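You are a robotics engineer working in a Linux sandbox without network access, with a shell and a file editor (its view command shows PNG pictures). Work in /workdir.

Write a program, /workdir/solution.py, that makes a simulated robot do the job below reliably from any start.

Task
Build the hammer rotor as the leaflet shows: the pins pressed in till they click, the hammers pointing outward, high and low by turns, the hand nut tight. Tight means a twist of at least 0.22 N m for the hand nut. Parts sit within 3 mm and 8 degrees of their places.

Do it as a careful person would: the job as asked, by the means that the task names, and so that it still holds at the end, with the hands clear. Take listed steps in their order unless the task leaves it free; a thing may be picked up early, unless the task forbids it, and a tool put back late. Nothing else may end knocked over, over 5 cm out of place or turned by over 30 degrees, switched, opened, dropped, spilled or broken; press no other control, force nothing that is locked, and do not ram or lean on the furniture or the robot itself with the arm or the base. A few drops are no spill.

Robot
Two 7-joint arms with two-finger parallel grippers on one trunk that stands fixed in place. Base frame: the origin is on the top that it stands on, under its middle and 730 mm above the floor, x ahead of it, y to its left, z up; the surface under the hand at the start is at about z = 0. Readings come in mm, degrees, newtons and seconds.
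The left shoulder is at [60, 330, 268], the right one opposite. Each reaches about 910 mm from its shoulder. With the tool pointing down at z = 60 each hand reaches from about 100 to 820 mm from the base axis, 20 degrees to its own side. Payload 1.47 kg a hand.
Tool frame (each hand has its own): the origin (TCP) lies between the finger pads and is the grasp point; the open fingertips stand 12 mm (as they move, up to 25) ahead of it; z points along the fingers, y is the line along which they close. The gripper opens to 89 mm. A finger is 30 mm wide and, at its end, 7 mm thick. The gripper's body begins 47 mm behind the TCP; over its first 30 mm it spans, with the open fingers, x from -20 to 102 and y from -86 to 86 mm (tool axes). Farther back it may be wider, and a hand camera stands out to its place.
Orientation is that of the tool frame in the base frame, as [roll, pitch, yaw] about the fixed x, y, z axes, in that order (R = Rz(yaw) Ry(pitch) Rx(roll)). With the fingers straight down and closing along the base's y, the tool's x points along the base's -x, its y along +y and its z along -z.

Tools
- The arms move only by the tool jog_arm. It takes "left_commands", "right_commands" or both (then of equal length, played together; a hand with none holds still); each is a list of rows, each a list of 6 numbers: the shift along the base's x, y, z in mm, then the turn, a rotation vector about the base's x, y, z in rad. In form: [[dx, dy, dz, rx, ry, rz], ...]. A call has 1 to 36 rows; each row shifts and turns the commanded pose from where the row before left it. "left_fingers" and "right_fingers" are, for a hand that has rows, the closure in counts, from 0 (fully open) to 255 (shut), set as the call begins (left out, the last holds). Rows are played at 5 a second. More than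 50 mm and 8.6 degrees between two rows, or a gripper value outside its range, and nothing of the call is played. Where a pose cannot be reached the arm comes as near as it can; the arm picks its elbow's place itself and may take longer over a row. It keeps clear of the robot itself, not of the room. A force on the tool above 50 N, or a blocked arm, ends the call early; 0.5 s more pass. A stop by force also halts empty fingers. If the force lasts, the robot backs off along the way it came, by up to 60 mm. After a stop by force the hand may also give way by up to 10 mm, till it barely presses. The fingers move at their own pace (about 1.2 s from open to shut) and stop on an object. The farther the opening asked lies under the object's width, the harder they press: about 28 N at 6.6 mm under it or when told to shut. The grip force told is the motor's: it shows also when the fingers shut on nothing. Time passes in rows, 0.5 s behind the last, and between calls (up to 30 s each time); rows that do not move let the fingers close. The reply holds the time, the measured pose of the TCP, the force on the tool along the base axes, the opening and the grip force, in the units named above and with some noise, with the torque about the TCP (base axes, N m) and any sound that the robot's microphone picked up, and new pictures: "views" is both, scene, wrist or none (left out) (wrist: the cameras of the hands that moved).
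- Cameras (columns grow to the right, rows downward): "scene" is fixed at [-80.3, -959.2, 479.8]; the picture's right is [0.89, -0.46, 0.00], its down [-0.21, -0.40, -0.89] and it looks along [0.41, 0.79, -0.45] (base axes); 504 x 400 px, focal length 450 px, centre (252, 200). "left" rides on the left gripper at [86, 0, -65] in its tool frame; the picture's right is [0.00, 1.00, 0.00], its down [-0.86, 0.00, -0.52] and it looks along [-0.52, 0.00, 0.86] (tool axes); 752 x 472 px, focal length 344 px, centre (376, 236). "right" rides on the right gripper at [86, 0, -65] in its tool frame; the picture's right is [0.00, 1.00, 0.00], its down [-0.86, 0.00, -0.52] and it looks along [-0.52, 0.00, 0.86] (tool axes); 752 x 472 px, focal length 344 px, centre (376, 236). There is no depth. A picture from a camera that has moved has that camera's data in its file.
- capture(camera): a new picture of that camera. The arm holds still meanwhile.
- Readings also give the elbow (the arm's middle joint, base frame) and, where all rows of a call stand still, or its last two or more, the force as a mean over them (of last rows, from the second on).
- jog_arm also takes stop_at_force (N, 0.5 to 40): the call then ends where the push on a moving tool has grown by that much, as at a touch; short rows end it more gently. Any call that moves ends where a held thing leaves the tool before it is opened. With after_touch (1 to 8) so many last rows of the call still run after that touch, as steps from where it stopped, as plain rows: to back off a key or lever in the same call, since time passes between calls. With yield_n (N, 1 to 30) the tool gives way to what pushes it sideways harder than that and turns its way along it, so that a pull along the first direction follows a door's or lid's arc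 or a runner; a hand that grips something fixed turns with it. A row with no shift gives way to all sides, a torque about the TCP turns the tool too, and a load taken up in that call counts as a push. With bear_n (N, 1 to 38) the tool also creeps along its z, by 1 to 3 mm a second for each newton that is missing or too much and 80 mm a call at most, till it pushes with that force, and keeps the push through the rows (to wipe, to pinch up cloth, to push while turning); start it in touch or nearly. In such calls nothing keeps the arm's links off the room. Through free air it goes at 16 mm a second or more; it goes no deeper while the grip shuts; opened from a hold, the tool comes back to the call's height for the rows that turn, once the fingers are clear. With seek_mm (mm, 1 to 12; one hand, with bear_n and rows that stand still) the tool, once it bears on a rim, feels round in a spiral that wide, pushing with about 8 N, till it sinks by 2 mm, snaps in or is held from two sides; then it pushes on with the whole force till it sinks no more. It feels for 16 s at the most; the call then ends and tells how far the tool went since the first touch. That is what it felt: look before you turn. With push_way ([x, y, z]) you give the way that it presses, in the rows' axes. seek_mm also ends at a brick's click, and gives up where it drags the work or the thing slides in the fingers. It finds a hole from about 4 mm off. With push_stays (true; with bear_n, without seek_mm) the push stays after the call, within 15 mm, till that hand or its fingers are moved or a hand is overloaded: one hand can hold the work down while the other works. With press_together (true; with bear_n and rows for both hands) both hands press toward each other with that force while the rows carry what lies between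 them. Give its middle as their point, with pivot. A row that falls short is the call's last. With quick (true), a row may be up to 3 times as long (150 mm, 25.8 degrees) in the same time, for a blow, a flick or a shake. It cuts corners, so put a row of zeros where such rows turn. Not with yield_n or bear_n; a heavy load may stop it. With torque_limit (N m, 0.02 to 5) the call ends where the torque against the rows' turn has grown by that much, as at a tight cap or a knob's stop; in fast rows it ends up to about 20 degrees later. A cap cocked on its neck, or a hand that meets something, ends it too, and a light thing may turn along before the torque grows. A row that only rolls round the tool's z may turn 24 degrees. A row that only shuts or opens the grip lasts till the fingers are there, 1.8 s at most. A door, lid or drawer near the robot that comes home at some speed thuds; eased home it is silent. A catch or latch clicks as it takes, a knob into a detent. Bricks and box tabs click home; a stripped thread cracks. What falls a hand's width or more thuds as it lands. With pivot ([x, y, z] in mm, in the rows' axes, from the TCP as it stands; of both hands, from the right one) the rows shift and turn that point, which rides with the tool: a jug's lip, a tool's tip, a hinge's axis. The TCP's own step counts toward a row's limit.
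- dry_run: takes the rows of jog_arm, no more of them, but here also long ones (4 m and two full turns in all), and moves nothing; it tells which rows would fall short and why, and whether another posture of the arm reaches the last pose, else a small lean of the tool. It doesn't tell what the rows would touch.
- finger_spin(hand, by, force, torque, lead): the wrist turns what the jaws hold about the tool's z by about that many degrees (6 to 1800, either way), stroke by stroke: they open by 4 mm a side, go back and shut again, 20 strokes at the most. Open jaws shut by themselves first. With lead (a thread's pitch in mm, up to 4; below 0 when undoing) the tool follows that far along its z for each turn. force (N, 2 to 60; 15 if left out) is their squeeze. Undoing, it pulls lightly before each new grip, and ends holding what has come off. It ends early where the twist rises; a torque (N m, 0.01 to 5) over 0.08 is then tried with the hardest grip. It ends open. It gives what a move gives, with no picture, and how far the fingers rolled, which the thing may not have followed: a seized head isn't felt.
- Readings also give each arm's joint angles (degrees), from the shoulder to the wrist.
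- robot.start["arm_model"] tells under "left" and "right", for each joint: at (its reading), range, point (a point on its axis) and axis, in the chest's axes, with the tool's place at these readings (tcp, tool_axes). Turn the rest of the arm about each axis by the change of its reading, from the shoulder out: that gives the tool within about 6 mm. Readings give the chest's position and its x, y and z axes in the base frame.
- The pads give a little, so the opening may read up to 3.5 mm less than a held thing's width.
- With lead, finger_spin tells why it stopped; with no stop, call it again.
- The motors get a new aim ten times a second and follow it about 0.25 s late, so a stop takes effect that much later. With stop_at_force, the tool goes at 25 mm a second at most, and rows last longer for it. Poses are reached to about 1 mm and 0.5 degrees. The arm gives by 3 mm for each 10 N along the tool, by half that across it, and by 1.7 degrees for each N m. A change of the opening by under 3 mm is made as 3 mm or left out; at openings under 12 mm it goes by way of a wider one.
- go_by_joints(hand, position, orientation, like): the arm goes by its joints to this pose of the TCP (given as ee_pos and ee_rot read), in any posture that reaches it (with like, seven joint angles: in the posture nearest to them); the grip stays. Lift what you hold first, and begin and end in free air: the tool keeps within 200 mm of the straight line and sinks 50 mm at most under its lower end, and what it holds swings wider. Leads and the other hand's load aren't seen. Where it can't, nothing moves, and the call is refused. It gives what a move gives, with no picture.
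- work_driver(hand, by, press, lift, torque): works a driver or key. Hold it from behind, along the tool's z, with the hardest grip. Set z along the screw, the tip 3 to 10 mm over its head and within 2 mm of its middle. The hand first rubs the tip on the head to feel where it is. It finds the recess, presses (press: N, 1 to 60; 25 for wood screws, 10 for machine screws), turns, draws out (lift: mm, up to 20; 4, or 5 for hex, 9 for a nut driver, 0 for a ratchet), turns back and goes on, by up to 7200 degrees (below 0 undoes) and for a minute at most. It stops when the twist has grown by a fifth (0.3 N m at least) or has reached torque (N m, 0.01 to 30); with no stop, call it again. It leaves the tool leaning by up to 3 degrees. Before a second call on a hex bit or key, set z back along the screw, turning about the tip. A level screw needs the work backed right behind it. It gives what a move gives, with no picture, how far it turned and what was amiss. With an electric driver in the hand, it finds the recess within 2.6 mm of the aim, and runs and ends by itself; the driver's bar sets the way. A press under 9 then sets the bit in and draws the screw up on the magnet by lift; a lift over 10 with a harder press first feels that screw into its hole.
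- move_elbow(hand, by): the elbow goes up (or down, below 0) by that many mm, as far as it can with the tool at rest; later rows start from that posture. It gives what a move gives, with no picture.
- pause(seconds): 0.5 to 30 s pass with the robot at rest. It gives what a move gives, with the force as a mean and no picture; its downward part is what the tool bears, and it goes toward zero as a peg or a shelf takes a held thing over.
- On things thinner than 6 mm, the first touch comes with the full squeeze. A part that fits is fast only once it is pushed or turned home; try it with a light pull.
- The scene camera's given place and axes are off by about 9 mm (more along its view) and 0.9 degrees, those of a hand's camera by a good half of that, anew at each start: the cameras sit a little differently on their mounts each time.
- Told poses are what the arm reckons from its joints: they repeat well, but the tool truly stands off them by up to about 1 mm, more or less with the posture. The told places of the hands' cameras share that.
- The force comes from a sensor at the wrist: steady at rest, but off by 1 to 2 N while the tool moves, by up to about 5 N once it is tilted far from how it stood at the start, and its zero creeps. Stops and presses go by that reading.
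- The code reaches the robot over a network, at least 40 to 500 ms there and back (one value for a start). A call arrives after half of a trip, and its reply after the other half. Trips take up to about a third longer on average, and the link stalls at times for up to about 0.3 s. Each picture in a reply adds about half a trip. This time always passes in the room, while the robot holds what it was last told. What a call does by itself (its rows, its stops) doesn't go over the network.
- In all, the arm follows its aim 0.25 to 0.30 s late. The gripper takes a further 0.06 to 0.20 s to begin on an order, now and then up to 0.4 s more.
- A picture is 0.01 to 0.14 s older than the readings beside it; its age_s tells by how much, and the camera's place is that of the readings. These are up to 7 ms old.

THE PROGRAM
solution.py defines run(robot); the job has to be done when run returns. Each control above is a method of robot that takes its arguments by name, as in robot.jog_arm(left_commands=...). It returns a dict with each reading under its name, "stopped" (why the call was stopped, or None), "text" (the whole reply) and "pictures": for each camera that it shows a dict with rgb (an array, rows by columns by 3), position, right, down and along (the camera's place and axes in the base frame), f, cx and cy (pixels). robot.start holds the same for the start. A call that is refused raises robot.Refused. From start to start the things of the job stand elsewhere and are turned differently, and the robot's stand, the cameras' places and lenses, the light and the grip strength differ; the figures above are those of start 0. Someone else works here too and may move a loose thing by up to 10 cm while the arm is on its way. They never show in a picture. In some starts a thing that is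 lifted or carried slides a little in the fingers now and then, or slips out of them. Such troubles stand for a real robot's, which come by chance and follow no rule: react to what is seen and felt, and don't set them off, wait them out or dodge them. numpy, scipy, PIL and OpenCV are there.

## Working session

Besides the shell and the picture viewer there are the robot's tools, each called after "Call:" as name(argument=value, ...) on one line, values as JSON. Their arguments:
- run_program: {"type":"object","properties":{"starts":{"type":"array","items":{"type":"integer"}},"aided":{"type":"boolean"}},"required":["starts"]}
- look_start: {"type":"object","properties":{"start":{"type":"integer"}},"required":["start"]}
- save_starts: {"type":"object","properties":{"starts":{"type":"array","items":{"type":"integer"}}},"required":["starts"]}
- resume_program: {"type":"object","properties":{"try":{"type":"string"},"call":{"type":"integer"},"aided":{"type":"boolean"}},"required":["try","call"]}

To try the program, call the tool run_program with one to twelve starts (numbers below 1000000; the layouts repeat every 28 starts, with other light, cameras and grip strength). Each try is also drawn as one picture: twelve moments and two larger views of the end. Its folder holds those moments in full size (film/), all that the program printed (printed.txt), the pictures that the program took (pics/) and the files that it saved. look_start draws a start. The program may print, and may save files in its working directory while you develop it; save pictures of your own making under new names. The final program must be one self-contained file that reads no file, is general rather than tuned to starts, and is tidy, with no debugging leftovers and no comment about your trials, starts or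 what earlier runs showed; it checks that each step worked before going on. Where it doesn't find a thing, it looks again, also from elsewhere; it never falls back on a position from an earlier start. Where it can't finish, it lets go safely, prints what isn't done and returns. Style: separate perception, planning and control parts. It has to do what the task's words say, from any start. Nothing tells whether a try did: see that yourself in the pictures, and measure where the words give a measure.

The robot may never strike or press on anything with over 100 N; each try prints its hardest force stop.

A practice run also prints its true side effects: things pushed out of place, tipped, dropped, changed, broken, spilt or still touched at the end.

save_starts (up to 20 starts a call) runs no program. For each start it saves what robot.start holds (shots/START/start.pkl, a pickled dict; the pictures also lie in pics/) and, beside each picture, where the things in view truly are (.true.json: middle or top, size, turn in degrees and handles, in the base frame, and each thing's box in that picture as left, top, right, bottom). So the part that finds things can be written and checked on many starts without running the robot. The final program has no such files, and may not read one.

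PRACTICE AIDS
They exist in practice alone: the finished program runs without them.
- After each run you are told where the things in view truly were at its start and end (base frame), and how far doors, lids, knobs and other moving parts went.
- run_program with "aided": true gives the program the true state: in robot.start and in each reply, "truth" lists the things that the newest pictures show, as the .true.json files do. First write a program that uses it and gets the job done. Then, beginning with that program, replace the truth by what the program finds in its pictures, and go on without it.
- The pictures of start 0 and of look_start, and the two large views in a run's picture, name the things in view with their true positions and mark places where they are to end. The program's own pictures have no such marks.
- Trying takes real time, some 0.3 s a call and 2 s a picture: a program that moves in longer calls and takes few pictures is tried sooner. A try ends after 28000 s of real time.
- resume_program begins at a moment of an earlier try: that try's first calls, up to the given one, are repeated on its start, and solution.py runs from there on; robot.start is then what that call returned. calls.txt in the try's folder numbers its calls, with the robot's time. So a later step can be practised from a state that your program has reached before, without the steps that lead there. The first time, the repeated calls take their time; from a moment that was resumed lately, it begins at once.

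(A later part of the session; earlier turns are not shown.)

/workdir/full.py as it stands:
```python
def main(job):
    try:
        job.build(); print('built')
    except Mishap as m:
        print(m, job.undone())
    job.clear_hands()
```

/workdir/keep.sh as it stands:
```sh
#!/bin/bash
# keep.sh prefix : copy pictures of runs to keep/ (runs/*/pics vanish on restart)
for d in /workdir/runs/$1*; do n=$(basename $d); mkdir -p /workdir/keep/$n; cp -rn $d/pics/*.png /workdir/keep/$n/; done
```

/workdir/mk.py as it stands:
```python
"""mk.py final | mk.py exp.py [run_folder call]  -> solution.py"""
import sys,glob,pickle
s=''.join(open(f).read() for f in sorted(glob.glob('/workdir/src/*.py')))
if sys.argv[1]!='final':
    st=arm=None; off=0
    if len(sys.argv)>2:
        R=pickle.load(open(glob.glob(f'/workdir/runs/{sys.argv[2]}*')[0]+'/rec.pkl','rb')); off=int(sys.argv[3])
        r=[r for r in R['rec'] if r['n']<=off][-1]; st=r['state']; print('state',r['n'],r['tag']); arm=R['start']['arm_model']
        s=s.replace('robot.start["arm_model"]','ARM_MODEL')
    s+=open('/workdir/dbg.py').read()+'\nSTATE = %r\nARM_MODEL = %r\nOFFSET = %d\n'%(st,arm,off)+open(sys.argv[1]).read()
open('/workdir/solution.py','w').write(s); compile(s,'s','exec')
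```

```bash
cd /workdir; ./keep.sh 031; ./lg 031 | grep -E "^( +#|##|==)|STOP" | grep -vE "# parts|# fixtures|find_rotor" | cut -c1-200 | head -90
```

```text
== mark 242 done pin 3 wall174
  # plan pin 4 right [ 200. -190.    5.] T90 RESTAGE lean35 [12.06  0.   23.17] cost14.6
  # track pin [-0.4 -0.2  0. ] [ 0.  -0.   0.3] q0.01 n103 TRUE-est [145.4  58.1  18.2] y-163.0 T90
## pin 4: the pin is not where it was
== mark 248 recover wall188
  # track rotor [-0.3  0.3  0. ] [0. 0. 1.] q0.57 n1545 TRUE-est [0.8 0.2 0. ] y-58.0 T0
  # track rotor [-0.   0.2  0. ] [ 0.   0.  -0.1] q0.58 n1599 TRUE-est [0.8 0.  0. ] y-58.0 T0
  # plan pin 4 left [450. 234.  43.] T0 direct lean0 [ 0.    0.   32.04] cost0.0
  # track pin [-0.4  0.2  0. ] [-0. -0.  0.] q0.84 n80 TRUE-est [ 0.2 -0.3  0. ] y-90.0 T0
== mark 325 holding pin 4 wall319
  # load [0. 0. 0.] [0. 0. 0.] q0.50 n0 TRUE-est [-0.1 -0.1  0.5] y-132.0 T0
  # track rotor [ 0.4 -0.6  0. ] [0.  0.  0.6] q0.51 n437 TRUE-est [0.4 0.6 0. ] y-58.0 T0
331 t712 {left 8 stop_at_force: 7} [395.6 -159.7 75.8] [-180.0 0.2 -51.6] F [0.3 -1.7 -0.6] T [-0.1 0.02 -0.02] w 9.9 27.9 ez470 STOP | stopped in row 8 (left hand): asked force
  # lowered True [-0.7 -0.6 -1.2] entry 8.0 lean [0. 0. 0.]
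  # track rotor [0.1 0.  0. ] [ 0.   0.  -0.6] q0.54 n381 TRUE-est [0.3 0.6 0. ] y-58.0 T0
  # seated pin -90 [ 0.9 -0.3 -0.3] [ 0.   1.4 -0. ] q0.56 n82
== mark 335 done pin 4 wall361
  # plan lower spacer 2 right [226. 125.  13.] T0 direct lean0 [ 0.    0.   22.18] cost0.0
  # track short spacer [ 0.2 -0.2  0. ] [ 0. -0. -0.] q0.85 n66 TRUE-est [ 0.2 -0.1  0. ] y-92.0 T0
== mark 343 holding lower spacer 2 wall380
  # load [0. 0. 0.] [0. 0. 0.] q0.72 n66 TRUE-est [ 0.6 -0.4  0.4] y-60.0 T0
  # track rotor [-0.2 -0.1  0. ] [ 0.   0.  -0.6] q0.69 n399 TRUE-est [0.5 0.7 0. ] y-58.0 T0
348 t758 {right 25 stop_at_force: 5} [350.6 -89.0 51.5] [179.8 -0.1 102.5] F [0.5 -1.2 -0.2] T [0.22 0.06 -0.01] w 20.1 27.5 ez558 STOP | stopped in row 25 (right hand): asked force
350 t762 {right 9 stop_at_force: 10} [350.2 -89.1 50.6] [179.8 0.1 102.5] F [0.1 -0.7 -0.7] T [0.18 0.03 0.0] w 20.1 28.1 ez558 STOP | stopped in row 5 (right hand): asked force
  # lowered True [ 0.1 -0.5  4.6] entry 58.0 lean [ 0.1 -0.9  0. ]
  # track rotor [-0.2  0.4  0. ] [ 0.   0.  -1.4] q0.64 n425 TRUE-est [0.7 0.3 0. ] y-58.0 T0
  # seated short spacer 90 [0.1 0.8 0.7] [-0.4  0.3  0. ] q0.66 n56
== mark 353 done lower spacer 2 wall411
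  # plan lower spacer 4 right [110.  20.   5.] T0 direct lean0 [ 0.    0.   22.18] cost0.0
  # track short spacer [ 0.7 -0.2  0. ] [ 0.   0.  -0.5] q0.78 n65 TRUE-est [-0.4  0.   0. ] y132.0 T0
== mark 359 holding lower spacer 4 wall421
  # load [0. 0. 0.] [0. 0. 0.] q0.64 n65 TRUE-est [ 0.2 -0.1 -0.4] y71.0 T0
  # track rotor [0.  0.2 0. ] [0.  0.  1.6] q0.52 n407 TRUE-est [0.6 0.1 0. ] y-58.0 T0
365 t797 {right 8 stop_at_force: 5} [395.5 -158.1 44.7] [179.9 -0.1 -42.5] F [-1.7 -3.7 1.0] T [0.14 0.1 0.0] w 19.7 27.9 ez556 STOP | stopped in row 5 (right hand): asked force
  # lowered True [ 0.8  0.2 -0. ] entry 58.0 lean [ 1.2 -1.4  0. ]
  # track rotor [ 0.4 -0.   0. ] [0.  0.  2.2] q0.53 n445 TRUE-est [0.3 0.2 0. ] y-58.0 T0
  # seated short spacer -90 [ 0.1 -0.8 -0.1] [ 1.6 -1.7  0. ] q0.74 n55
== mark 368 done lower spacer 4 wall453
  # plan lower spacer 1 right [400. 146.  23.] T0 direct lean0 [ 0.    0.   23.18] cost0.0
  # track long spacer [-0.4 -0.5  0. ] [ 0.  0. -0.] q0.89 n82 TRUE-est [0.6 0.  0. ] y97.0 T0
== mark 374 holding lower spacer 1 wall466
  # load [0. 0. 0.] [0. 0. 0.] q0.63 n82 TRUE-est [ 0.6 -0.3  0.7] y61.0 T1
  # track rotor [-0.5 -0.2  0. ] [ 0.   0.  -1.3] q0.50 n512 TRUE-est [0.7 0.3 0. ] y-58.0 T0
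380 t833 {right 8 stop_at_force: 5} [408.0 -100.0 55.5] [-180.0 -0.1 28.4] F [0.9 -1.7 -0.4] T [0.15 -0.03 -0.01] w 19.7 27.6 ez548 STOP | stopped in row 6 (right hand): asked force
  # lowered True [-0.2 -0.3 -0.3] entry 58.0 lean [-0.7 -0.4  0. ]
  # track rotor [-0.1  0.1  0. ] [0.  0.  0.5] q0.59 n472 TRUE-est [0.8 0.2 0. ] y-58.0 T0
  # seated long spacer 0 [-0.5 -0.3 -0.5] [-0.  -0.6 -0. ] q0.79 n71
== mark 383 done lower spacer 1 wall500
  # plan lower spacer 3 left [513. 194.  23.] T0 direct lean0 [ 0.    0.   23.18] cost0.0
  # track long spacer [-0.1 -0.2  0. ] [ 0.   0.  -0.1] q0.82 n82 TRUE-est [ 0.1 -0.1  0. ] y-72.0 T0
== mark 391 holding lower spacer 3 wall515
  # load [0. 0. 0.] [0. 0. 0.] q0.68 n82 TRUE-est [ 0.5  0.6 -0.5] y-141.0 T1
  # track rotor [0.9 0.3 0. ] [ 0.   0.  -1.1] q0.55 n468 TRUE-est [-0.  -0.1  0. ] y-58.0 T0
396 t871 {left 25 stop_at_force: 5} [339.0 -145.2 64.5] [-179.8 0.3 -127.1] F [-0.1 0.6 0.6] T [-0.04 0.02 -0.01] w 20.1 28.1 ez500 STOP | stopped in row 25 (left hand): asked force
397 t873 {left 3 stop_at_force: 10} [338.9 -145.7 64.7] [-179.7 0.2 -127.1] F [0.3 0.1 0.3] T [-0.08 0.02 0.01] w 20.1 27.9 ez500 STOP | stopped in row 3 (left hand): asked force
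398 t875 {left 3 stop_at_force: 9} [339.3 -145.2 64.7] [-179.8 0.2 -127.1] F [-0.2 0.6 0.8] T [-0.03 0.03 0.0] w 20.1 27.5 ez500 STOP | stopped in row 3 (left hand): asked force
  # lowered False [ 0.9 -0.4  9.7] entry 58.0 lean [0. 0. 0.]
  # load [0. 0. 0.] [0. 0. 0.] q0.65 n82 TRUE-est [ 0.7  0.6 -0.2] y-142.0 T0
  # track rotor [-0.1 -0.1  0. ] [0. 0. 0.] q0.56 n456 TRUE-est [0. 0. 0.] y-58.0 T0
404 t892 {left 25 stop_at_force: 5} [338.2 -144.9 64.9] [-179.9 0.0 -127.2] F [0.2 0.1 0.5] T [-0.02 0.02 -0.01] w 20.1 28.1 ez500 STOP | stopped in row 25 (left hand): asked force
405 t893 {left 3 stop_at_force: 10} [338.6 -145.1 64.9] [-180.0 0.0 -127.2] F [-0.2 0.4 0.7] T [-0.03 0.0 0.0] w 20.1 27.9 ez500 STOP | stopped in row 3 (left hand): asked force
406 t895 {left 3 stop_at_force: 9} [338.7 -145.4 64.6] [-180.0 0.0 -127.2] F [0.1 0.0 0.6] T [-0.03 0.0 -0.01] w 20.1 28.1 ez500 STOP | stopped in row 3 (left hand): asked force
  # lowered False [ 0.4 -0.5  9.6] entry 58.0 lean [0. 0. 0.]
  # load [0. 0. 0.] [0. 0. 0.] q0.68 n82 TRUE-est [ 0.2 -0.1 -0.4] y-142.0 T0
  # track rotor [ 0. -0.  0.] [ 0.  0. -0.] q0.57 n452 TRUE-est [0. 0. 0.] y-57.0 T0
412 t912 {left 25 stop_at_force: 5} [339.0 -145.2 64.5] [-180.0 0.0 -127.2] F [-0.3 0.4 0.5] T [-0.03 -0.03 -0.01] w 20.1 27.7 ez500 STOP | stopped in row 25 (left hand): asked force
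413 t913 {left 3 stop_at_force: 10} [339.0 -145.3 64.5] [-179.9 0.0 -127.2] F [0.0 0.1 0.2] T [-0.05 -0.02 0.0] w 20.1 27.9 ez500 STOP | stopped in row 3 (left hand): asked force
414 t915 {left 3 stop_at_force: 9} [338.9 -145.6 64.4] [-180.0 0.0 -127.2] F [-0.1 -0.3 0.0] T [-0.02 -0.04 0.0] w 20.1 28.2 ez499 STOP | stopped in row 3 (left hand): asked force
  # lowered False [ 0.6 -0.7  9.4] entry 58.0 lean [0. 0. 0.]
## lower spacer 3: it does not go onto its seat
== mark 415 recover wall612
422 t930 {left 15 stop_at_force: 4} [201.4 -190.2 37.1] [179.9 0.1 -180.0] F [-0.1 0.3 0.5] T [-0.03 -0.02 0.0] w 20.1 27.8 ez489 STOP | stopped in row 15 (left hand): asked force
== mark 424 set down wall624
  # track rotor [ 0.  -0.4  0. ] [0.  0.  0.3] q0.52 n1924 TRUE-est [0.  0.4 0. ] y-57.0 T0
  # seated long spacer 180 [0.4 1.3 1.4] [ 5.5 -2.7  0. ] q0.17 n209
  # track rotor [-0.   0.2  0. ] [0.  0.  0.3] q0.51 n2038 TRUE-est [0.  0.2 0. ] y-57.0 T0
  # track rotor [ 0.  -0.1  0. ] [ 0.   0.  -0.2] q0.52 n2104 TRUE-est [0.  0.3 0. ] y-57.0 T0
  # plan lower spacer 3 left [ 201. -190.   15.] T0 direct lean0 [ 0.    0.   23.18] cost0.0
  # track long spacer [-0.2 -0.4  0. ] [-0.  -0.  -1.6] q0.86 n81 TRUE-est [0.4 0.3 0. ] y165.0 T0
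== mark 501 holding lower spacer 3 wall764
  # load [0. 0. 0.] [0. 0. 0.] q0.72 n81 TRUE-est [0.4 0.3 0.3] y102.0 T0
  # track rotor [-0.   0.1  0. ] [ 0.   0.  -0.5] q0.54 n497 TRUE-est [0.1 0.2 0. ] y-57.0 T0
506 t1092 {left 26 stop_at_force: 5} [337.2 -146.5 66.6] [180.0 0.0 -132.0] F [-0.4 0.7 0.5] T [-0.06 -0.02 0.0] w 20.1 28.2 ez484 STOP | stopped in row 25 (left hand): asked force
507 t1094 {left 3 stop_at_force: 10} [337.7 -146.7 66.6] [180.0 0.0 -132.0] F [-0.5 0.9 0.4] T [-0.09 -0.04 0.0] w 20.1 27.5 ez484 STOP | stopped in row 3 (left hand): asked force
508 t1096 {left 3 stop_at_force: 9} [337.9 -147.3 66.8] [180.0 0.0 -132.0] F [-0.2 0.5 0.2] T [-0.07 -0.03 -0.01] w 20.1 27.7 ez484 STOP | stopped in row 3 (left hand): asked force
  # lowered False [ 0.1 -1.6  9.8] entry 58.0 lean [0. 0. 0.]
  # load [0. 0. 0.] [0. 0. 0.] q0.74 n81 TRUE-est [ 0.5 -0.1  0.3] y101.0 T0
  # track rotor [-0. -0.  0.] [ 0.   0.  -0.1] q0.54 n491 TRUE-est [0.1 0.2 0. ] y-57.0 T0
514 t1112 {left 26 stop_at_force: 5} [337.8 -146.0 66.7] [180.0 0.0 -132.5] F [-0.5 0.6 0.2] T [-0.07 -0.06 0.01] w 20.1 27.8 ez484 STOP | stopped in row 26 (left hand): asked force
515 t1114 {left 3 stop_at_force: 10} [338.1 -146.5 66.7] [180.0 0.0 -132.5] F [-0.2 0.7 0.2] T [-0.08 -0.02 -0.01] w 20.1 28.2 ez484 STOP | stopped in row 3 (left hand): asked force
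```

```bash
cd /workdir; wc -l runs/030*/calls.txt runs/031*/calls.txt; sed -n '144,148p;218,224p;240,243p' runs/030*/calls.txt | cut -c1-130; ./lg 031 | head -5 | cut -c1-200;  ./lg 031 | grep -E "^( +# (plan|lowered|seated|push)|##|==)" | tail -14 | cut -c1-200
```

```text
  259 runs/030_start288/calls.txt
  723 runs/031_start288/calls.txt
  982 total
144 318.5 s jog_arm
145 319.6 s jog_arm
146 320.4 s dry_run
147 327.0 s jog_arm
148 328.1 s jog_arm
218 480.9 s jog_arm
219 482.0 s jog_arm
220 486.8 s jog_arm
221 489.1 s jog_arm
222 490.8 s jog_arm
223 491.4 s dry_run
224 494.3 s jog_arm
240 536.1 s jog_arm
241 538.0 s jog_arm
242 539.2 s jog_arm
243 540.5 s dry_run
== mark 242 done pin 3 wall174
244 t545 {left 23} [248.5 600.2 371.5] [-179.7 0.1 55.1] F [0.3 -0.5 0.4] T [0.07 0.05 0.0] w 20.1 0.0 ez529  | 
246 t551 {right 22 f181} [199.3 -145.4 88.7] [-179.9 35.1 89.9] F [0.2 -0.7 -0.2] T [0.07 -0.01 0.03] w 25.8 0.0 ez564  | 
  # plan pin 4 right [ 200. -190.    5.] T90 RESTAGE lean35 [12.06  0.   23.17] cost14.6
247 t552 {right 1 views: wrist} [199.3 -145.5 89.1] [-179.9 35.0 89.9] F [0.1 -0.8 -0.2] T [0.07 -0.02 0.04] w 25.8 0.1 ez564  | 
== mark 606 holding lower spacer 3 wall1000
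  # lowered False [1.1 0.2 9.5] entry 58.0 lean [0. 0. 0.]
  # lowered False [5.8 1.7 9.4] entry 58.0 lean [0. 0. 0.]
  # lowered False [2.2 0.7 9.6] entry 58.0 lean [0. 0. 0.]
## lower spacer 3: it does not go onto its seat
== mark 630 recover wall1112
== mark 635 set down wall1126
  # seated long spacer 180 [0.2 1.  3.2] [4.4 5.  0.2] q0.16 n179
  # plan lower spacer 3 right [201. -89.  15.] T0 direct lean0 [ 0.    0.   23.18] cost0.0
== mark 713 holding lower spacer 3 wall1272
  # lowered True [0.4 0.5 0.1] entry 58.0 lean [0. 0. 0.]
  # seated long spacer 180 [-0.4 -0.7 -0.3] [-0.  -0.1  0. ] q0.87 n53
== mark 723 done lower spacer 3 wall1304
== mark 723 end wall1304
```

```bash
cd /workdir; rm -rf keep/031* keep/030*; cp -r src src_bak7; python3 mk.py final; python3 lint.py; python3 mk.py full.py; df -h /workdir | tail -1
```

```text
undefined set()
unused []
long [] blank3 0 lines 2565
/dev/vda        252G  2.5G   79G   4% /
```

Call:
run_program(starts=[300,301,302,303,304,305,306,307,308,309,310,311])

```text
start 300: the program ran to its end; ended at 3386 s after 1684 calls; force stops 0; side effects: none; picture: runs/032_start300/film.png
truly, at the start (base frame, mm): rotor hub middle [360.0, -93.0, 53.0], turned -102.0 degrees; short spacer middle [228.0, 313.0, 13.0], turned 105.0 degrees; mill hammer middle [233.0, -301.0, 19.0], turned 5.0 degrees; long spacer middle [545.0, 92.0, 10.0], turned -96.0 degrees; long spacer middle [381.0, 163.0, 23.0], turned 83.0 degrees; mill hammer middle [238.0, -356.0, 19.0], turned 2.0 degrees; short spacer middle [96.0, 180.0, 5.0], turned -155.0 degrees; short spacer middle [224.0, 235.0, 13.0], turned 124.0 degrees; mill hammer middle [243.0, -412.0, 19.0], turned 4.0 degrees; long spacer middle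 [507.0, 247.0, 23.0], turned -179.0 degrees; long spacer middle [382.0, 259.0, 23.0], turned -79.0 degrees; mill hammer middle [248.0, -468.0, 19.0], turned 7.0 degrees; short spacer middle [173.0, 75.0, 5.0], turned -128.0 degrees; rotor disc middle [414.0, -276.0, 20.0], turned -64.0 degrees; rotor washer middle [356.0, -444.0, 17.0], turned -85.0 degrees; hammer pin middle [450.0, 284.0, 43.0], turned -90.0 degrees
truly, at the end (base frame, mm): rotor hub middle [360.0, -94.0, 53.0], turned -99.0 degrees; short spacer middle [367.0, -52.0, 61.0], turned 111.0 degrees; mill hammer middle [301.0, -85.0, 32.0], turned 173.0 degrees; long spacer middle [402.0, -101.0, 51.0], turned -63.0 degrees; long spacer middle [367.0, -53.0, 33.0], turned 174.0 degrees; mill hammer middle [371.0, -35.0, 52.0], turned 80.0 degrees; short spacer middle [354.0, -136.0, 61.0], turned 171.0 degrees; short spacer middle [401.0, -100.0, 23.0], turned 44.0 degrees; mill hammer middle [419.0, -103.0, 32.0], turned 173.0 degrees; long spacer middle [319.0, -87.0, 52.0], turned 41.0 degrees; long spacer middle [354.0, -135.0, 33.0], turned -151.0 degrees; mill hammer middle [352.0, -154.0, 52.0], turned 83.0 degrees; short spacer middle [319.0, -88.0, 23.0], turned -79.0 degrees; rotor disc middle [360.0, -94.0, 79.0], turned -9.0 degrees; rotor washer middle [360.0, -94.0, 93.0], turned -21.0 degrees; hammer pin middle [354.0, -135.0, 41.0], turned 109.0 degrees
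pin 2: the left arm did not arrive: stopped in row 25 (left hand): the held thing left the tool; the commanded pose is now the measured one
pin 2: it does not go onto its seat
pin 2: it does not go onto its seat
pin 2: it does not go onto its seat
pin 2: it does not go onto its seat
pin 2: it does not go onto its seat
pin 3: the left arm did not arrive: stopped in row 10 (left hand): the held thing left the tool; the commanded pose is now the measured one
pin 4: the pin is not where it was
pin 4: the left arm did not arrive: stopped in row 5 (left hand): the held thing left the tool; the commanded pose is now the measured one
pin 4: a pin had to be pushed into the open
lower spacer 2: the left arm did not arrive: stopped in row 14 (left hand): the held thing left the tool; the commanded pose is now the measured one
hammer 2: the right arm did not arrive: stopped in row 4 (right hand): the held thing left the tool; the commanded pose is now the measured one
upper spacer 4: the right arm did not arrive: stopped in row 5 (right hand): the held thing left the tool; the commanded pose is now the measured one
The hand nut withstood 0.31 N m.
built

start 301: the program ran to its end; ended at 984 s after 488 calls; force stops 0; side effects: none; picture: runs/032_start301/film.png
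truly, at the start (base frame, mm): rotor hub middle [438.0, 174.0, 53.0], turned 99.0 degrees; short spacer middle [234.0, 446.0, 13.0], turned -106.0 degrees; mill hammer middle [279.0, -85.0, 19.0], turned 4.0 degrees; long spacer middle [396.0, 334.0, 23.0], turned -60.0 degrees; long spacer middle [329.0, 343.0, 23.0], turned -61.0 degrees; mill hammer middle [283.0, -141.0, 19.0], turned 1.0 degrees; short spacer middle [219.0, 380.0, 13.0], turned -11.0 degrees; short spacer middle [233.0, 341.0, 13.0], turned 126.0 degrees; mill hammer middle [287.0, -197.0, 19.0], turned 2.0 degrees; long spacer middle [495.0, 377.0, 23.0], turned 124.0 degrees; long spacer middle [315.0, 561.0, 23.0], turned -8.0 degrees; mill hammer middle [291.0, -253.0, 19.0], turned 6.0 degrees; short spacer middle [272.0, 520.0, 13.0], turned 54.0 degrees; rotor disc middle [454.0, -27.0, 19.0], turned -132.0 degrees; rotor washer middle [400.0, -231.0, 17.0], turned -86.0 degrees; hammer pin middle [450.0, 534.0, 43.0], turned -90.0 degrees
truly, at the end (base frame, mm): rotor hub middle [438.0, 173.0, 53.0], turned 99.0 degrees; mill hammer middle [428.0, 232.0, 32.0], turned -81.0 degrees; long spacer middle [479.0, 180.0, 33.0], turned -73.0 degrees; long spacer middle [396.0, 166.0, 33.0], turned 140.0 degrees; mill hammer middle [447.0, 114.0, 32.0], turned -80.0 degrees; mill hammer middle [497.0, 183.0, 52.0], turned 11.0 degrees; long spacer middle [431.0, 215.0, 51.0], turned -164.0 degrees; long spacer middle [444.0, 132.0, 51.0], turned -115.0 degrees; mill hammer middle [378.0, 163.0, 52.0], turned 10.0 degrees; rotor disc middle [437.0, 173.0, 79.0], turned -81.0 degrees; rotor washer middle [438.0, 173.0, 93.0], turned -59.0 degrees; hammer pin middle [396.0, 167.0, 41.0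], turned 102.0 degrees; hammer pin middle [431.0, 215.0, 41.0], turned -21.0 degrees; hammer pin middle [479.0, 180.0, 41.0], turned -117.0 degrees; hand nut middle [438.0, 173.0, 103.0], turned -165.0 degrees; sample jar middle [82.0, -810.0, 165.0], turned 179.0 degrees
The hand nut withstood 0.31 N m.
built

start 302: the program ran to its end; ended at 1322 s after 590 calls; force stops 0; side effects: none; picture: runs/032_start302/film.png
truly, at the start (base frame, mm): rotor hub middle [452.0, -28.0, 53.0], turned -120.0 degrees; short spacer middle [245.0, 343.0, 13.0], turned 117.0 degrees; mill hammer middle [232.0, -293.0, 19.0], turned 3.0 degrees; long spacer middle [308.0, 398.0, 10.0], turned 6.0 degrees; long spacer middle [414.0, 152.0, 23.0], turned -72.0 degrees; mill hammer middle [235.0, -349.0, 19.0], turned 0.0 degrees; short spacer middle [203.0, 153.0, 10.0], turned 81.0 degrees; short spacer middle [277.0, 284.0, 13.0], turned -130.0 degrees; mill hammer middle [238.0, -405.0, 19.0], turned 1.0 degrees; long spacer middle [408.0, 346.0, 23.0], turned -145.0 degrees; long spacer middle [365.0, 265.0, 23.0], turned 131.0 degrees; mill hammer middle [240.0, -461.0, 19.0], turned 5.0 degrees; short spacer middle [190.0, 219.0, 5.0], turned 25.0 degrees; rotor disc middle [381.0, -238.0, 19.0], turned 58.0 degrees; rotor washer middle [350.0, -441.0, 17.0], turned -87.0 degrees; hammer pin middle [450.0, 334.0, 43.0], turned -90.0 degrees
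truly, at the end (base frame, mm): rotor hub middle [453.0, -28.0, 53.0], turned -121.0 degrees; short spacer middle [474.0, 9.0, 61.0], turned 107.0 degrees; mill hammer middle [401.0, 3.0, 32.0], turned 150.0 degrees; long spacer middle [489.0, -49.0, 51.0], turned -159.0 degrees; long spacer middle [474.0, 8.0, 33.0], turned -52.0 degrees; mill hammer middle [483.0, 24.0, 52.0], turned 58.0 degrees; short spacer middle [432.0, -64.0, 61.0], turned -91.0 degrees; short spacer middle [417.0, -6.0, 23.0], turned -164.0 degrees; mill hammer middle [423.0, -80.0, 52.0], turned -119.0 degrees; long spacer middle [416.0, -6.0, 51.0], turned 38.0 degrees; long spacer middle [432.0, -64.0, 33.0], turned 46.0 degrees; mill hammer middle [504.0, -58.0, 32.0], turned 151.0 degrees; short spacer middle [488.0, -49.0, 23.0], turned -3.0 degrees; rotor disc middle [453.0, -27.0, 79.0], turned 60.0 degrees; rotor washer middle [453.0, -27.0, 93.0], turned -56.0 degrees; hammer pin middle [431.0, -64.0, 41.0], turned 177.0 degrees
upper spacer 1: the fingers closed to 0 mm instead of 20 mm
The hand nut withstood 0.35 N m.
built

start 303: the program ran to its end; ended at 1301 s after 631 calls; force stops 2, the hardest at 50 N; side effects: none; picture: runs/032_start303/film.png
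truly, at the start (base frame, mm): rotor hub middle [392.0, -87.0, 53.0], turned -131.0 degrees; short spacer middle [236.0, 273.0, 13.0], turned 95.0 degrees; mill hammer middle [233.0, -418.0, 19.0], turned 16.0 degrees; long spacer middle [316.0, 222.0, 23.0], turned 135.0 degrees; long spacer middle [320.0, 178.0, 23.0], turned -175.0 degrees; mill hammer middle [248.0, -471.0, 19.0], turned 13.0 degrees; short spacer middle [267.0, 34.0, 10.0], turned -10.0 degrees; short spacer middle [253.0, 208.0, 13.0], turned -7.0 degrees; mill hammer middle [264.0, -525.0, 19.0], turned 15.0 degrees; long spacer middle [395.0, 224.0, 23.0], turned 78.0 degrees; long spacer middle [468.0, 108.0, 23.0], turned -14.0 degrees; mill hammer middle [280.0, -579.0, 19.0], turned 18.0 degrees; short spacer middle [219.0, 110.0, 13.0], turned -121.0 degrees; rotor disc middle [397.0, -324.0, 19.0], turned -47.0 degrees; rotor washer middle [382.0, -534.0, 17.0], turned -74.0 degrees; hammer pin middle [454.0, 227.0, 43.0], turned -98.0 degrees
truly, at the end (base frame, mm): rotor hub middle [394.0, -89.0, 53.0], turned -132.0 degrees; mill hammer middle [349.0, -50.0, 32.0], turned 140.0 degrees; long spacer middle [425.0, -117.0, 51.0], turned 104.0 degrees; long spacer middle [366.0, -120.0, 33.0], turned 31.0 degrees; mill hammer middle [439.0, -128.0, 32.0], turned -41.0 degrees; short spacer middle [366.0, -120.0, 61.0], turned -169.0 degrees; short spacer middle [425.0, -116.0, 23.0], turned -23.0 degrees; mill hammer middle [434.0, -44.0, 52.0], turned 50.0 degrees; long spacer middle [363.0, -61.0, 51.0], turned -83.0 degrees; long spacer middle [422.0, -58.0, 33.0], turned 32.0 degrees; mill hammer middle [354.0, -134.0, 52.0], turned 49.0 degrees; rotor disc middle [395.0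, -89.0, 79.0], turned -41.0 degrees; rotor washer middle [394.0, -89.0, 93.0], turned -6.0 degrees; hammer pin middle [425.0, -117.0, 41.0], turned -136.0 degrees; hammer pin middle [366.0, -120.0, 41.0], turned 169.0 degrees; hammer pin middle [362.0, -61.0, 41.0], turned 134.0 degrees
pin 1: the right arm did not arrive: stopped in row 5 (right hand): the held thing left the tool; the commanded pose is now the measured one
lower spacer 3: the fingers closed to 0 mm instead of 20 mm
The hand nut withstood 0.33 N m.
built

start 304: the program ran to its end; ended at 2235 s after 1285 calls; force stops 0; side effects: none; picture: runs/032_start304/film.png
truly, at the start (base frame, mm): rotor hub middle [355.0, -109.0, 53.0], turned -63.0 degrees; mill hammer middle [255.0, -376.0, 19.0], turned 0.0 degrees; long spacer middle [434.0, -1.0, 10.0], turned -177.0 degrees; long spacer middle [542.0, 264.0, 10.0], turned -82.0 degrees; mill hammer middle [256.0, -432.0, 19.0], turned -3.0 degrees; short spacer middle [284.0, 172.0, 13.0], turned -7.0 degrees; mill hammer middle [256.0, -488.0, 19.0], turned -1.0 degrees; long spacer middle [322.0, 192.0, 23.0], turned 80.0 degrees; long spacer middle [532.0, 43.0, 10.0], turned 84.0 degrees; mill hammer middle [256.0, -544.0, 19.0], turned 2.0 degrees; short spacer middle [278.0, 87.0, 13.0], turned -173.0 degrees; rotor disc middle [400.0, -414.0, 20.0], turned -90.0 degrees; rotor washer middle [366.0, -529.0, 17.0], turned -90.0 degrees; hammer pin middle [450.0, 234.0, 43.0], turned -90.0 degrees; hammer pin middle [450.0, 178.0, 43.0], turned -90.0 degrees; hammer pin middle [450.0, 122.0, 43.0], turned -90.0 degrees
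truly, at the end (base frame, mm): rotor hub middle [355.0, -110.0, 53.0], turned -62.0 degrees; mill hammer middle [327.0, -57.0, 32.0], turned 118.0 degrees; long spacer middle [318.0, -130.0, 33.0], turned 168.0 degrees; long spacer middle [375.0, -147.0, 51.0], turned 12.0 degrees; mill hammer middle [383.0, -162.0, 32.0], turned 119.0 degrees; mill hammer middle [408.0, -81.0, 52.0], turned 29.0 degrees; long spacer middle [336.0, -72.0, 51.0], turned -170.0 degrees; mill hammer middle [302.0, -137.0, 52.0], turned 26.0 degrees; rotor disc middle [356.0, -110.0, 79.0], turned -62.0 degrees; rotor washer middle [355.0, -110.0, 93.0], turned 1.0 degrees; hammer pin middle [375.0, -147.0, 41.0], turned -105.0 degrees; hammer pin middle [318.0, -129.0, 41.0], turned 156.0 degrees; hammer pin middle [336.0, -72.0, 41.0], turned 3.0 degrees; hammer pin middle [392.0, -90.0, 41.0], turned -105.0 degrees; hand nut middle [355.0, -110.0, 103.0], turned 99.0 degrees; hammer board middle [352.0, -453.0, 8.0], turned -87.0 degrees
washer: the fingers closed to 4 mm instead of 34 mm
washer: the washer is not where it was
washer: the washer is not where it was
washer: no washer is to be seen
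washer: no washer is to be seen
washer: no washer is to be seen
washer: the fingers closed to 22 mm instead of 34 mm
The hand nut withstood 0.41 N m.
built

start 305: the program ran to its end; ended at 1356 s after 722 calls; force stops 0; side effects: none; picture: runs/032_start305/film.png
truly, at the start (base frame, mm): rotor hub middle [482.0, 26.0, 53.0], turned 177.0 degrees; short spacer middle [189.0, -283.0, 5.0], turned -112.0 degrees; mill hammer middle [690.0, -110.0, 19.0], turned 90.0 degrees; long spacer middle [311.0, -1.0, 23.0], turned 35.0 degrees; long spacer middle [180.0, 153.0, 23.0], turned 151.0 degrees; mill hammer middle [746.0, -110.0, 19.0], turned 87.0 degrees; short spacer middle [252.0, -102.0, 13.0], turned 52.0 degrees; short spacer middle [296.0, -103.0, 13.0], turned 179.0 degrees; mill hammer middle [802.0, -110.0, 19.0], turned 89.0 degrees; long spacer middle [111.0, 24.0, 23.0], turned -133.0 degrees; long spacer middle [114.0, 188.0, 10.0], turned -175.0 degrees; mill hammer middle [858.0, -109.0, 19.0], turned 92.0 degrees; rotor disc middle [679.0, 5.0, 20.0], turned 5.0 degrees; rotor washer middle [843.0, 1.0, 17.0], turned 0.0 degrees; hammer pin middle [130.0, 101.0, 43.0], turned 5.0 degrees; hammer pin middle [185.0, 106.0, 43.0], turned 5.0 degrees
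truly, at the end (base frame, mm): rotor hub middle [482.0, 26.0, 53.0], turned 176.0 degrees; mill hammer middle [485.0, 86.0, 32.0], turned -92.0 degrees; long spacer middle [524.0, 24.0, 33.0], turned 70.0 degrees; long spacer middle [441.0, 29.0, 33.0], turned -123.0 degrees; mill hammer middle [477.0, -33.0, 32.0], turned 83.0 degrees; mill hammer middle [542.0, 22.0, 52.0], turned 175.0 degrees; long spacer middle [485.0, 68.0, 51.0], turned -85.0 degrees; long spacer middle [479.0, -16.0, 52.0], turned 113.0 degrees; mill hammer middle [422.0, 30.0, 52.0], turned -3.0 degrees; rotor disc middle [482.0, 27.0, 79.0], turned -3.0 degrees; rotor washer middle [483.0, 26.0, 93.0], turned -11.0 degrees; hammer pin middle [440.0, 29.0, 41.0], turned 82.0 degrees; hammer pin middle [485.0, 68.0, 41.0], turned -7.0 degrees; hammer pin middle [524.0, 23.0, 41.0], turned -35.0 degrees; hand nut middle [482.0, 26.0, 103.0], turned 171.0 degrees; leaflet middle [110.0, 691.0, 133.0], turned 180.0 degrees
pin 4: the right arm did not arrive: stopped in row 14 (right hand): the held thing left the tool; the commanded pose is now the measured one
upper spacer 3: the left arm did not arrive: stopped in row 11 (left hand): the held thing left the tool; the commanded pose is now the measured one
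The hand nut withstood 0.40 N m.
built

start 306: the program ran to its end; ended at 932 s after 470 calls; force stops 0; side effects: none; picture: runs/032_start306/film.png
truly, at the start (base frame, mm): rotor hub middle [399.0, -85.0, 53.0], turned -169.0 degrees; mill hammer middle [283.0, -373.0, 19.0], turned -1.0 degrees; long spacer middle [361.0, 277.0, 10.0], turned 173.0 degrees; long spacer middle [323.0, 228.0, 23.0], turned 26.0 degrees; mill hammer middle [282.0, -429.0, 19.0], turned -4.0 degrees; short spacer middle [226.0, 228.0, 13.0], turned -11.0 degrees; short spacer middle [181.0, 63.0, 5.0], turned 60.0 degrees; mill hammer middle [281.0, -485.0, 19.0], turned -3.0 degrees; long spacer middle [430.0, 96.0, 23.0], turned -46.0 degrees; long spacer middle [513.0, 250.0, 23.0], turned -10.0 degrees; mill hammer middle [279.0, -541.0, 19.0], turned 1.0 degrees; short spacer middle [281.0, 120.0, 13.0], turned 174.0 degrees; rotor disc middle [455.0, -388.0, 20.0], turned 147.0 degrees; rotor washer middle [390.0, -529.0, 17.0], turned -91.0 degrees; hammer pin middle [456.0, 220.0, 43.0], turned -87.0 degrees; hammer pin middle [459.0, 164.0, 43.0], turned -87.0 degrees
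truly, at the end (base frame, mm): rotor hub middle [399.0, -85.0, 53.0], turned -176.0 degrees; short spacer middle [441.0, -82.0, 61.0], turned 149.0 degrees; mill hammer middle [396.0, -25.0, 32.0], turned -89.0 degrees; long spacer middle [403.0, -127.0, 51.0], turned 98.0 degrees; long spacer middle [358.0, -88.0, 33.0], turned -116.0 degrees; mill hammer middle [405.0, -144.0, 32.0], turned -82.0 degrees; short spacer middle [357.0, -87.0, 61.0], turned 64.0 degrees; short spacer middle [403.0, -126.0, 23.0], turned 61.0 degrees; mill hammer middle [460.0, -81.0, 52.0], turned 4.0 degrees; long spacer middle [441.0, -82.0, 33.0], turned -65.0 degrees; long spacer middle [396.0, -43.0, 51.0], turned 67.0 degrees; mill hammer middle [339.0, -89.0, 52.0], turned 5.0 degrees; short spacer middle [396.0, -43.0, 23.0], turned -65.0 degrees; rotor disc middle [400.0, -85.0, 79.0], turned -176.0 degrees; rotor washer middle [400.0, -85.0, 93.0], turned -31.0 degrees; hammer pin middle [403.0, -127.0, 41.0], turned -150.0 degrees
The hand nut withstood 0.36 N m.
built

start 307: the program ran to its end; ended at 1090 s after 589 calls; force stops 0; side effects: none; picture: runs/032_start307/film.png
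truly, at the start (base frame, mm): rotor hub middle [385.0, -143.0, 53.0], turned -49.0 degrees; mill hammer middle [286.0, -321.0, 19.0], turned 0.0 degrees; long spacer middle [352.0, 315.0, 23.0], turned -49.0 degrees; long spacer middle [340.0, 260.0, 23.0], turned 103.0 degrees; mill hammer middle [285.0, -377.0, 19.0], turned -3.0 degrees; short spacer middle [190.0, 108.0, 5.0], turned -129.0 degrees; mill hammer middle [285.0, -433.0, 19.0], turned -2.0 degrees; long spacer middle [421.0, 177.0, 23.0], turned 103.0 degrees; long spacer middle [385.0, 272.0, 23.0], turned -50.0 degrees; mill hammer middle [284.0, -489.0, 19.0], turned 2.0 degrees; rotor disc middle [430.0, -361.0, 20.0], turned -90.0 degrees; rotor washer middle [394.0, -475.0, 17.0], turned -90.0 degrees; hammer pin middle [462.0, 288.0, 43.0], turned -90.0 degrees; hammer pin middle [462.0, 232.0, 43.0], turned -90.0 degrees; hammer pin middle [462.0, 176.0, 43.0], turned -90.0 degrees; hammer pin middle [462.0, 120.0, 43.0], turned -90.0 degrees
truly, at the end (base frame, mm): rotor hub middle [385.0, -143.0, 53.0], turned -49.0 degrees; short spacer middle [412.0, -174.0, 23.0], turned -178.0 degrees; mill hammer middle [346.0, -98.0, 32.0], turned -47.0 degrees; long spacer middle [412.0, -174.0, 51.0], turned -97.0 degrees; long spacer middle [353.0, -170.0, 33.0], turned -8.0 degrees; mill hammer middle [424.0, -188.0, 32.0], turned -50.0 degrees; mill hammer middle [431.0, -104.0, 52.0], turned 38.0 degrees; long spacer middle [417.0, -115.0, 33.0], turned 141.0 degrees; long spacer middle [358.0, -110.0, 51.0], turned 126.0 degrees; mill hammer middle [339.0, -182.0, 52.0], turned 41.0 degrees; short spacer middle [352.0, -169.0, 61.0], turned 110.0 degrees; rotor disc middle [385.0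, -142.0, 79.0], turned -140.0 degrees; rotor washer middle [385.0, -142.0, 93.0], turned -69.0 degrees; hammer pin middle [412.0, -174.0, 41.0], turned -127.0 degrees; hammer pin middle [353.0, -170.0, 41.0], turned 160.0 degrees; hammer pin middle [417.0, -115.0, 41.0], turned -100.0 degrees
lower spacer 2: the fingers closed to 0 mm instead of 20 mm
The hand nut withstood 0.42 N m.
built

start 308: the program ran to its end; ended at 890 s after 468 calls; force stops 0; side effects: none; picture: runs/032_start308/film.png
truly, at the start (base frame, mm): rotor hub middle [386.0, -169.0, 53.0], turned -69.0 degrees; short spacer middle [290.0, 71.0, 13.0], turned -104.0 degrees; mill hammer middle [291.0, -388.0, 19.0], turned -3.0 degrees; long spacer middle [491.0, 158.0, 23.0], turned -106.0 degrees; long spacer middle [326.0, 252.0, 23.0], turned -116.0 degrees; mill hammer middle [289.0, -444.0, 19.0], turned -6.0 degrees; short spacer middle [110.0, 45.0, 5.0], turned 103.0 degrees; short spacer middle [248.0, 52.0, 13.0], turned -14.0 degrees; mill hammer middle [286.0, -500.0, 19.0], turned -5.0 degrees; long spacer middle [512.0, 58.0, 23.0], turned 108.0 degrees; long spacer middle [410.0, 260.0, 23.0], turned -112.0 degrees; mill hammer middle [283.0, -556.0, 19.0], turned -1.0 degrees; short spacer middle [227.0, 206.0, 13.0], turned 123.0 degrees; rotor disc middle [441.0, -402.0, 20.0], turned -110.0 degrees; rotor washer middle [393.0, -548.0, 17.0], turned -93.0 degrees; hammer pin middle [456.0, 238.0, 43.0], turned -92.0 degrees
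truly, at the end (base frame, mm): rotor hub middle [386.0, -169.0, 53.0], turned -69.0 degrees; mill hammer middle [364.0, -113.0, 32.0], turned -67.0 degrees; long spacer middle [347.0, -184.0, 33.0], turned -147.0 degrees; long spacer middle [371.0, -129.0, 51.0], turned -20.0 degrees; mill hammer middle [407.0, -224.0, 32.0], turned -69.0 degrees; short spacer middle [425.0, -153.0, 61.0], turned 99.0 degrees; short spacer middle [400.0, -207.0, 23.0], turned -122.0 degrees; mill hammer middle [442.0, -146.0, 52.0], turned 24.0 degrees; long spacer middle [425.0, -153.0, 33.0], turned 76.0 degrees; long spacer middle [401.0, -208.0, 51.0], turned -168.0 degrees; mill hammer middle [329.0, -190.0, 52.0], turned 22.0 degrees; short spacer middle [347.0, -183.0, 61.0], turned 89.0 degrees; rotor disc middle [386.0, -168.0, 79.0], turned -68.0 degrees; rotor washer middle [386.0, -169.0, 93.0], turned -73.0 degrees; hammer pin middle [401.0, -208.0, 41.0], turned -145.0 degrees; hammer pin middle [346.0, -184.0, 42.0], turned 140.0 degrees
The hand nut withstood 0.33 N m.
built

start 309: the program ran to its end; ended at 1302 s after 626 calls; force stops 0; side effects: none; picture: runs/032_start309/film.png
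truly, at the start (base frame, mm): rotor hub middle [364.0, -111.0, 53.0], turned 111.0 degrees; short spacer middle [288.0, 176.0, 13.0], turned -45.0 degrees; mill hammer middle [239.0, -272.0, 19.0], turned 3.0 degrees; long spacer middle [394.0, 297.0, 23.0], turned 137.0 degrees; long spacer middle [416.0, 141.0, 23.0], turned 174.0 degrees; mill hammer middle [242.0, -328.0, 19.0], turned 0.0 degrees; short spacer middle [292.0, 376.0, 10.0], turned -146.0 degrees; short spacer middle [184.0, 151.0, 5.0], turned 163.0 degrees; mill hammer middle [244.0, -384.0, 19.0], turned 1.0 degrees; long spacer middle [488.0, 190.0, 23.0], turned -143.0 degrees; long spacer middle [508.0, 245.0, 23.0], turned 145.0 degrees; mill hammer middle [247.0, -440.0, 19.0], turned 4.0 degrees; short spacer middle [203.0, 338.0, 10.0], turned -86.0 degrees; rotor disc middle [366.0, -269.0, 20.0], turned 111.0 degrees; rotor washer middle [356.0, -421.0, 17.0], turned -87.0 degrees; hammer pin middle [450.0, 334.0, 43.0], turned -90.0 degrees
truly, at the end (base frame, mm): rotor hub middle [364.0, -110.0, 53.0], turned 106.0 degrees; short spacer middle [353.0, -70.0, 23.0], turned -66.0 degrees; mill hammer middle [349.0, -52.0, 32.0], turned 105.0 degrees; long spacer middle [376.0, -151.0, 51.0], turned 85.0 degrees; long spacer middle [405.0, -99.0, 33.0], turned 161.0 degrees; mill hammer middle [381.0, -167.0, 32.0], turned -72.0 degrees; short spacer middle [405.0, -99.0, 61.0], turned 141.0 degrees; short spacer middle [376.0, -150.0, 23.0], turned 20.0 degrees; mill hammer middle [423.0, -94.0, 52.0], turned 16.0 degrees; long spacer middle [324.0, -122.0, 33.0], turned 65.0 degrees; long spacer middle [353.0, -70.0, 52.0], turned -176.0 degrees; mill hammer middle [306.0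, -126.0, 52.0], turned 15.0 degrees; short spacer middle [324.0, -122.0, 61.0], turned -106.0 degrees; rotor disc middle [365.0, -110.0, 79.0], turned 105.0 degrees; rotor washer middle [365.0, -110.0, 93.0], turned -80.0 degrees; hammer pin middle [376.0, -151.0, 41.0], turned -141.0 degrees
upper spacer 2: the left arm did not arrive: stopped in row 8 (left hand): the held thing left the tool; the commanded pose is now the measured one
upper spacer 3: the fingers closed to 0 mm instead of 20 mm
The hand nut withstood 0.32 N m.
built

start 310: the program ran to its end; ended at 1002 s after 504 calls; force stops 0; side effects: none; picture: runs/032_start310/film.png
truly, at the start (base frame, mm): rotor hub middle [406.0, -124.0, 53.0], turned 84.0 degrees; short spacer middle [82.0, 233.0, 5.0], turned -12.0 degrees; mill hammer middle [274.0, -333.0, 19.0], turned 4.0 degrees; long spacer middle [388.0, 284.0, 23.0], turned -176.0 degrees; long spacer middle [543.0, 289.0, 10.0], turned 90.0 degrees; mill hammer middle [278.0, -388.0, 19.0], turned 1.0 degrees; short spacer middle [237.0, 280.0, 13.0], turned -170.0 degrees; short spacer middle [217.0, 153.0, 13.0], turned -117.0 degrees; mill hammer middle [282.0, -444.0, 19.0], turned 2.0 degrees; long spacer middle [365.0, 338.0, 10.0], turned 12.0 degrees; long spacer middle [489.0, 218.0, 23.0], turned -27.0 degrees; mill hammer middle [286.0, -500.0, 19.0], turned 6.0 degrees; short spacer middle [296.0, 301.0, 13.0], turned -160.0 degrees; rotor disc middle [394.0, -293.0, 20.0], turned 135.0 degrees; rotor washer middle [394.0, -479.0, 17.0], turned -86.0 degrees; hammer pin middle [450.0, 284.0, 43.0], turned -90.0 degrees
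truly, at the end (base frame, mm): rotor hub middle [406.0, -125.0, 53.0], turned 84.0 degrees; short spacer middle [401.0, -167.0, 61.0], turned -27.0 degrees; mill hammer middle [347.0, -117.0, 32.0], turned -9.0 degrees; long spacer middle [365.0, -119.0, 52.0], turned 119.0 degrees; mill hammer middle [466.0, -132.0, 32.0], turned 174.0 degrees; short spacer middle [448.0, -129.0, 23.0], turned 119.0 degrees; short spacer middle [365.0, -120.0, 23.0], turned -29.0 degrees; mill hammer middle [414.0, -66.0, 52.0], turned 85.0 degrees; long spacer middle [448.0, -130.0, 51.0], turned 53.0 degrees; mill hammer middle [400.0, -184.0, 52.0], turned 84.0 degrees; short spacer middle [412.0, -83.0, 61.0], turned -72.0 degrees; rotor disc middle [407.0, -125.0, 79.0], turned 171.0 degrees; rotor washer middle [407.0, -124.0, 93.0], turned -36.0 degrees; hammer pin middle [448.0, -130.0, 41.0], turned -99.0 degrees; hammer pin middle [401.0, -166.0, 42.0], turned -161.0 degrees; hammer pin middle [365.0, -120.0, 41.0], turned 119.0 degrees
The hand nut withstood 0.37 N m.
built

start 311: the program ran to its end; ended at 1614 s after 679 calls; force stops 0; side effects: none; picture: runs/032_start311/film.png
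truly, at the start (base frame, mm): rotor hub middle [359.0, -87.0, 53.0], turned 43.0 degrees; short spacer middle [284.0, 201.0, 13.0], turned 23.0 degrees; mill hammer middle [223.0, -273.0, 19.0], turned 4.0 degrees; long spacer middle [531.0, 168.0, 10.0], turned -96.0 degrees; long spacer middle [416.0, 168.0, 23.0], turned -40.0 degrees; mill hammer middle [227.0, -329.0, 19.0], turned 2.0 degrees; short spacer middle [237.0, 194.0, 13.0], turned -171.0 degrees; short spacer middle [209.0, 324.0, 10.0], turned 59.0 degrees; mill hammer middle [231.0, -385.0, 19.0], turned 3.0 degrees; long spacer middle [514.0, 343.0, 23.0], turned -16.0 degrees; long spacer middle [533.0, 273.0, 10.0], turned -98.0 degrees; mill hammer middle [236.0, -440.0, 19.0], turned 6.0 degrees; short spacer middle [250.0, 136.0, 13.0], turned -122.0 degrees; rotor disc middle [345.0, -314.0, 20.0], turned -169.0 degrees; rotor washer middle [344.0, -418.0, 17.0], turned -86.0 degrees; hammer pin middle [450.0, 334.0, 43.0], turned -90.0 degrees
truly, at the end (base frame, mm): rotor hub middle [359.0, -86.0, 53.0], turned 42.0 degrees; short spacer middle [387.0, -117.0, 23.0], turned -8.0 degrees; mill hammer middle [319.0, -42.0, 32.0], turned 131.0 degrees; long spacer middle [331.0, -55.0, 51.0], turned -5.0 degrees; mill hammer middle [398.0, -131.0, 32.0], turned -50.0 degrees; short spacer middle [390.0, -58.0, 61.0], turned 155.0 degrees; short spacer middle [327.0, -114.0, 61.0], turned -112.0 degrees; mill hammer middle [404.0, -46.0, 52.0], turned 41.0 degrees; long spacer middle [328.0, -114.0, 33.0], turned -139.0 degrees; long spacer middle [387.0, -118.0, 51.0], turned -106.0 degrees; mill hammer middle [314.0, -126.0, 52.0], turned 42.0 degrees; short spacer middle [331.0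, -55.0, 23.0], turned -135.0 degrees; rotor disc middle [359.0, -86.0, 79.0], turned -139.0 degrees; rotor washer middle [358.0, -87.0, 93.0], turned -70.0 degrees; hammer pin middle [328.0, -114.0, 42.0], turned 146.0 degrees; hammer pin middle [331.0, -55.0, 42.0], turned 98.0 degrees
pin 4: the right arm did not arrive: stopped in row 4 (right hand): the held thing left the tool; the commanded pose is now the measured one
upper spacer 4: the left arm did not arrive: stopped in row 3 (left hand): the held thing left the tool; the commanded pose is now the measured one
The hand nut withstood 0.38 N m.
built
```

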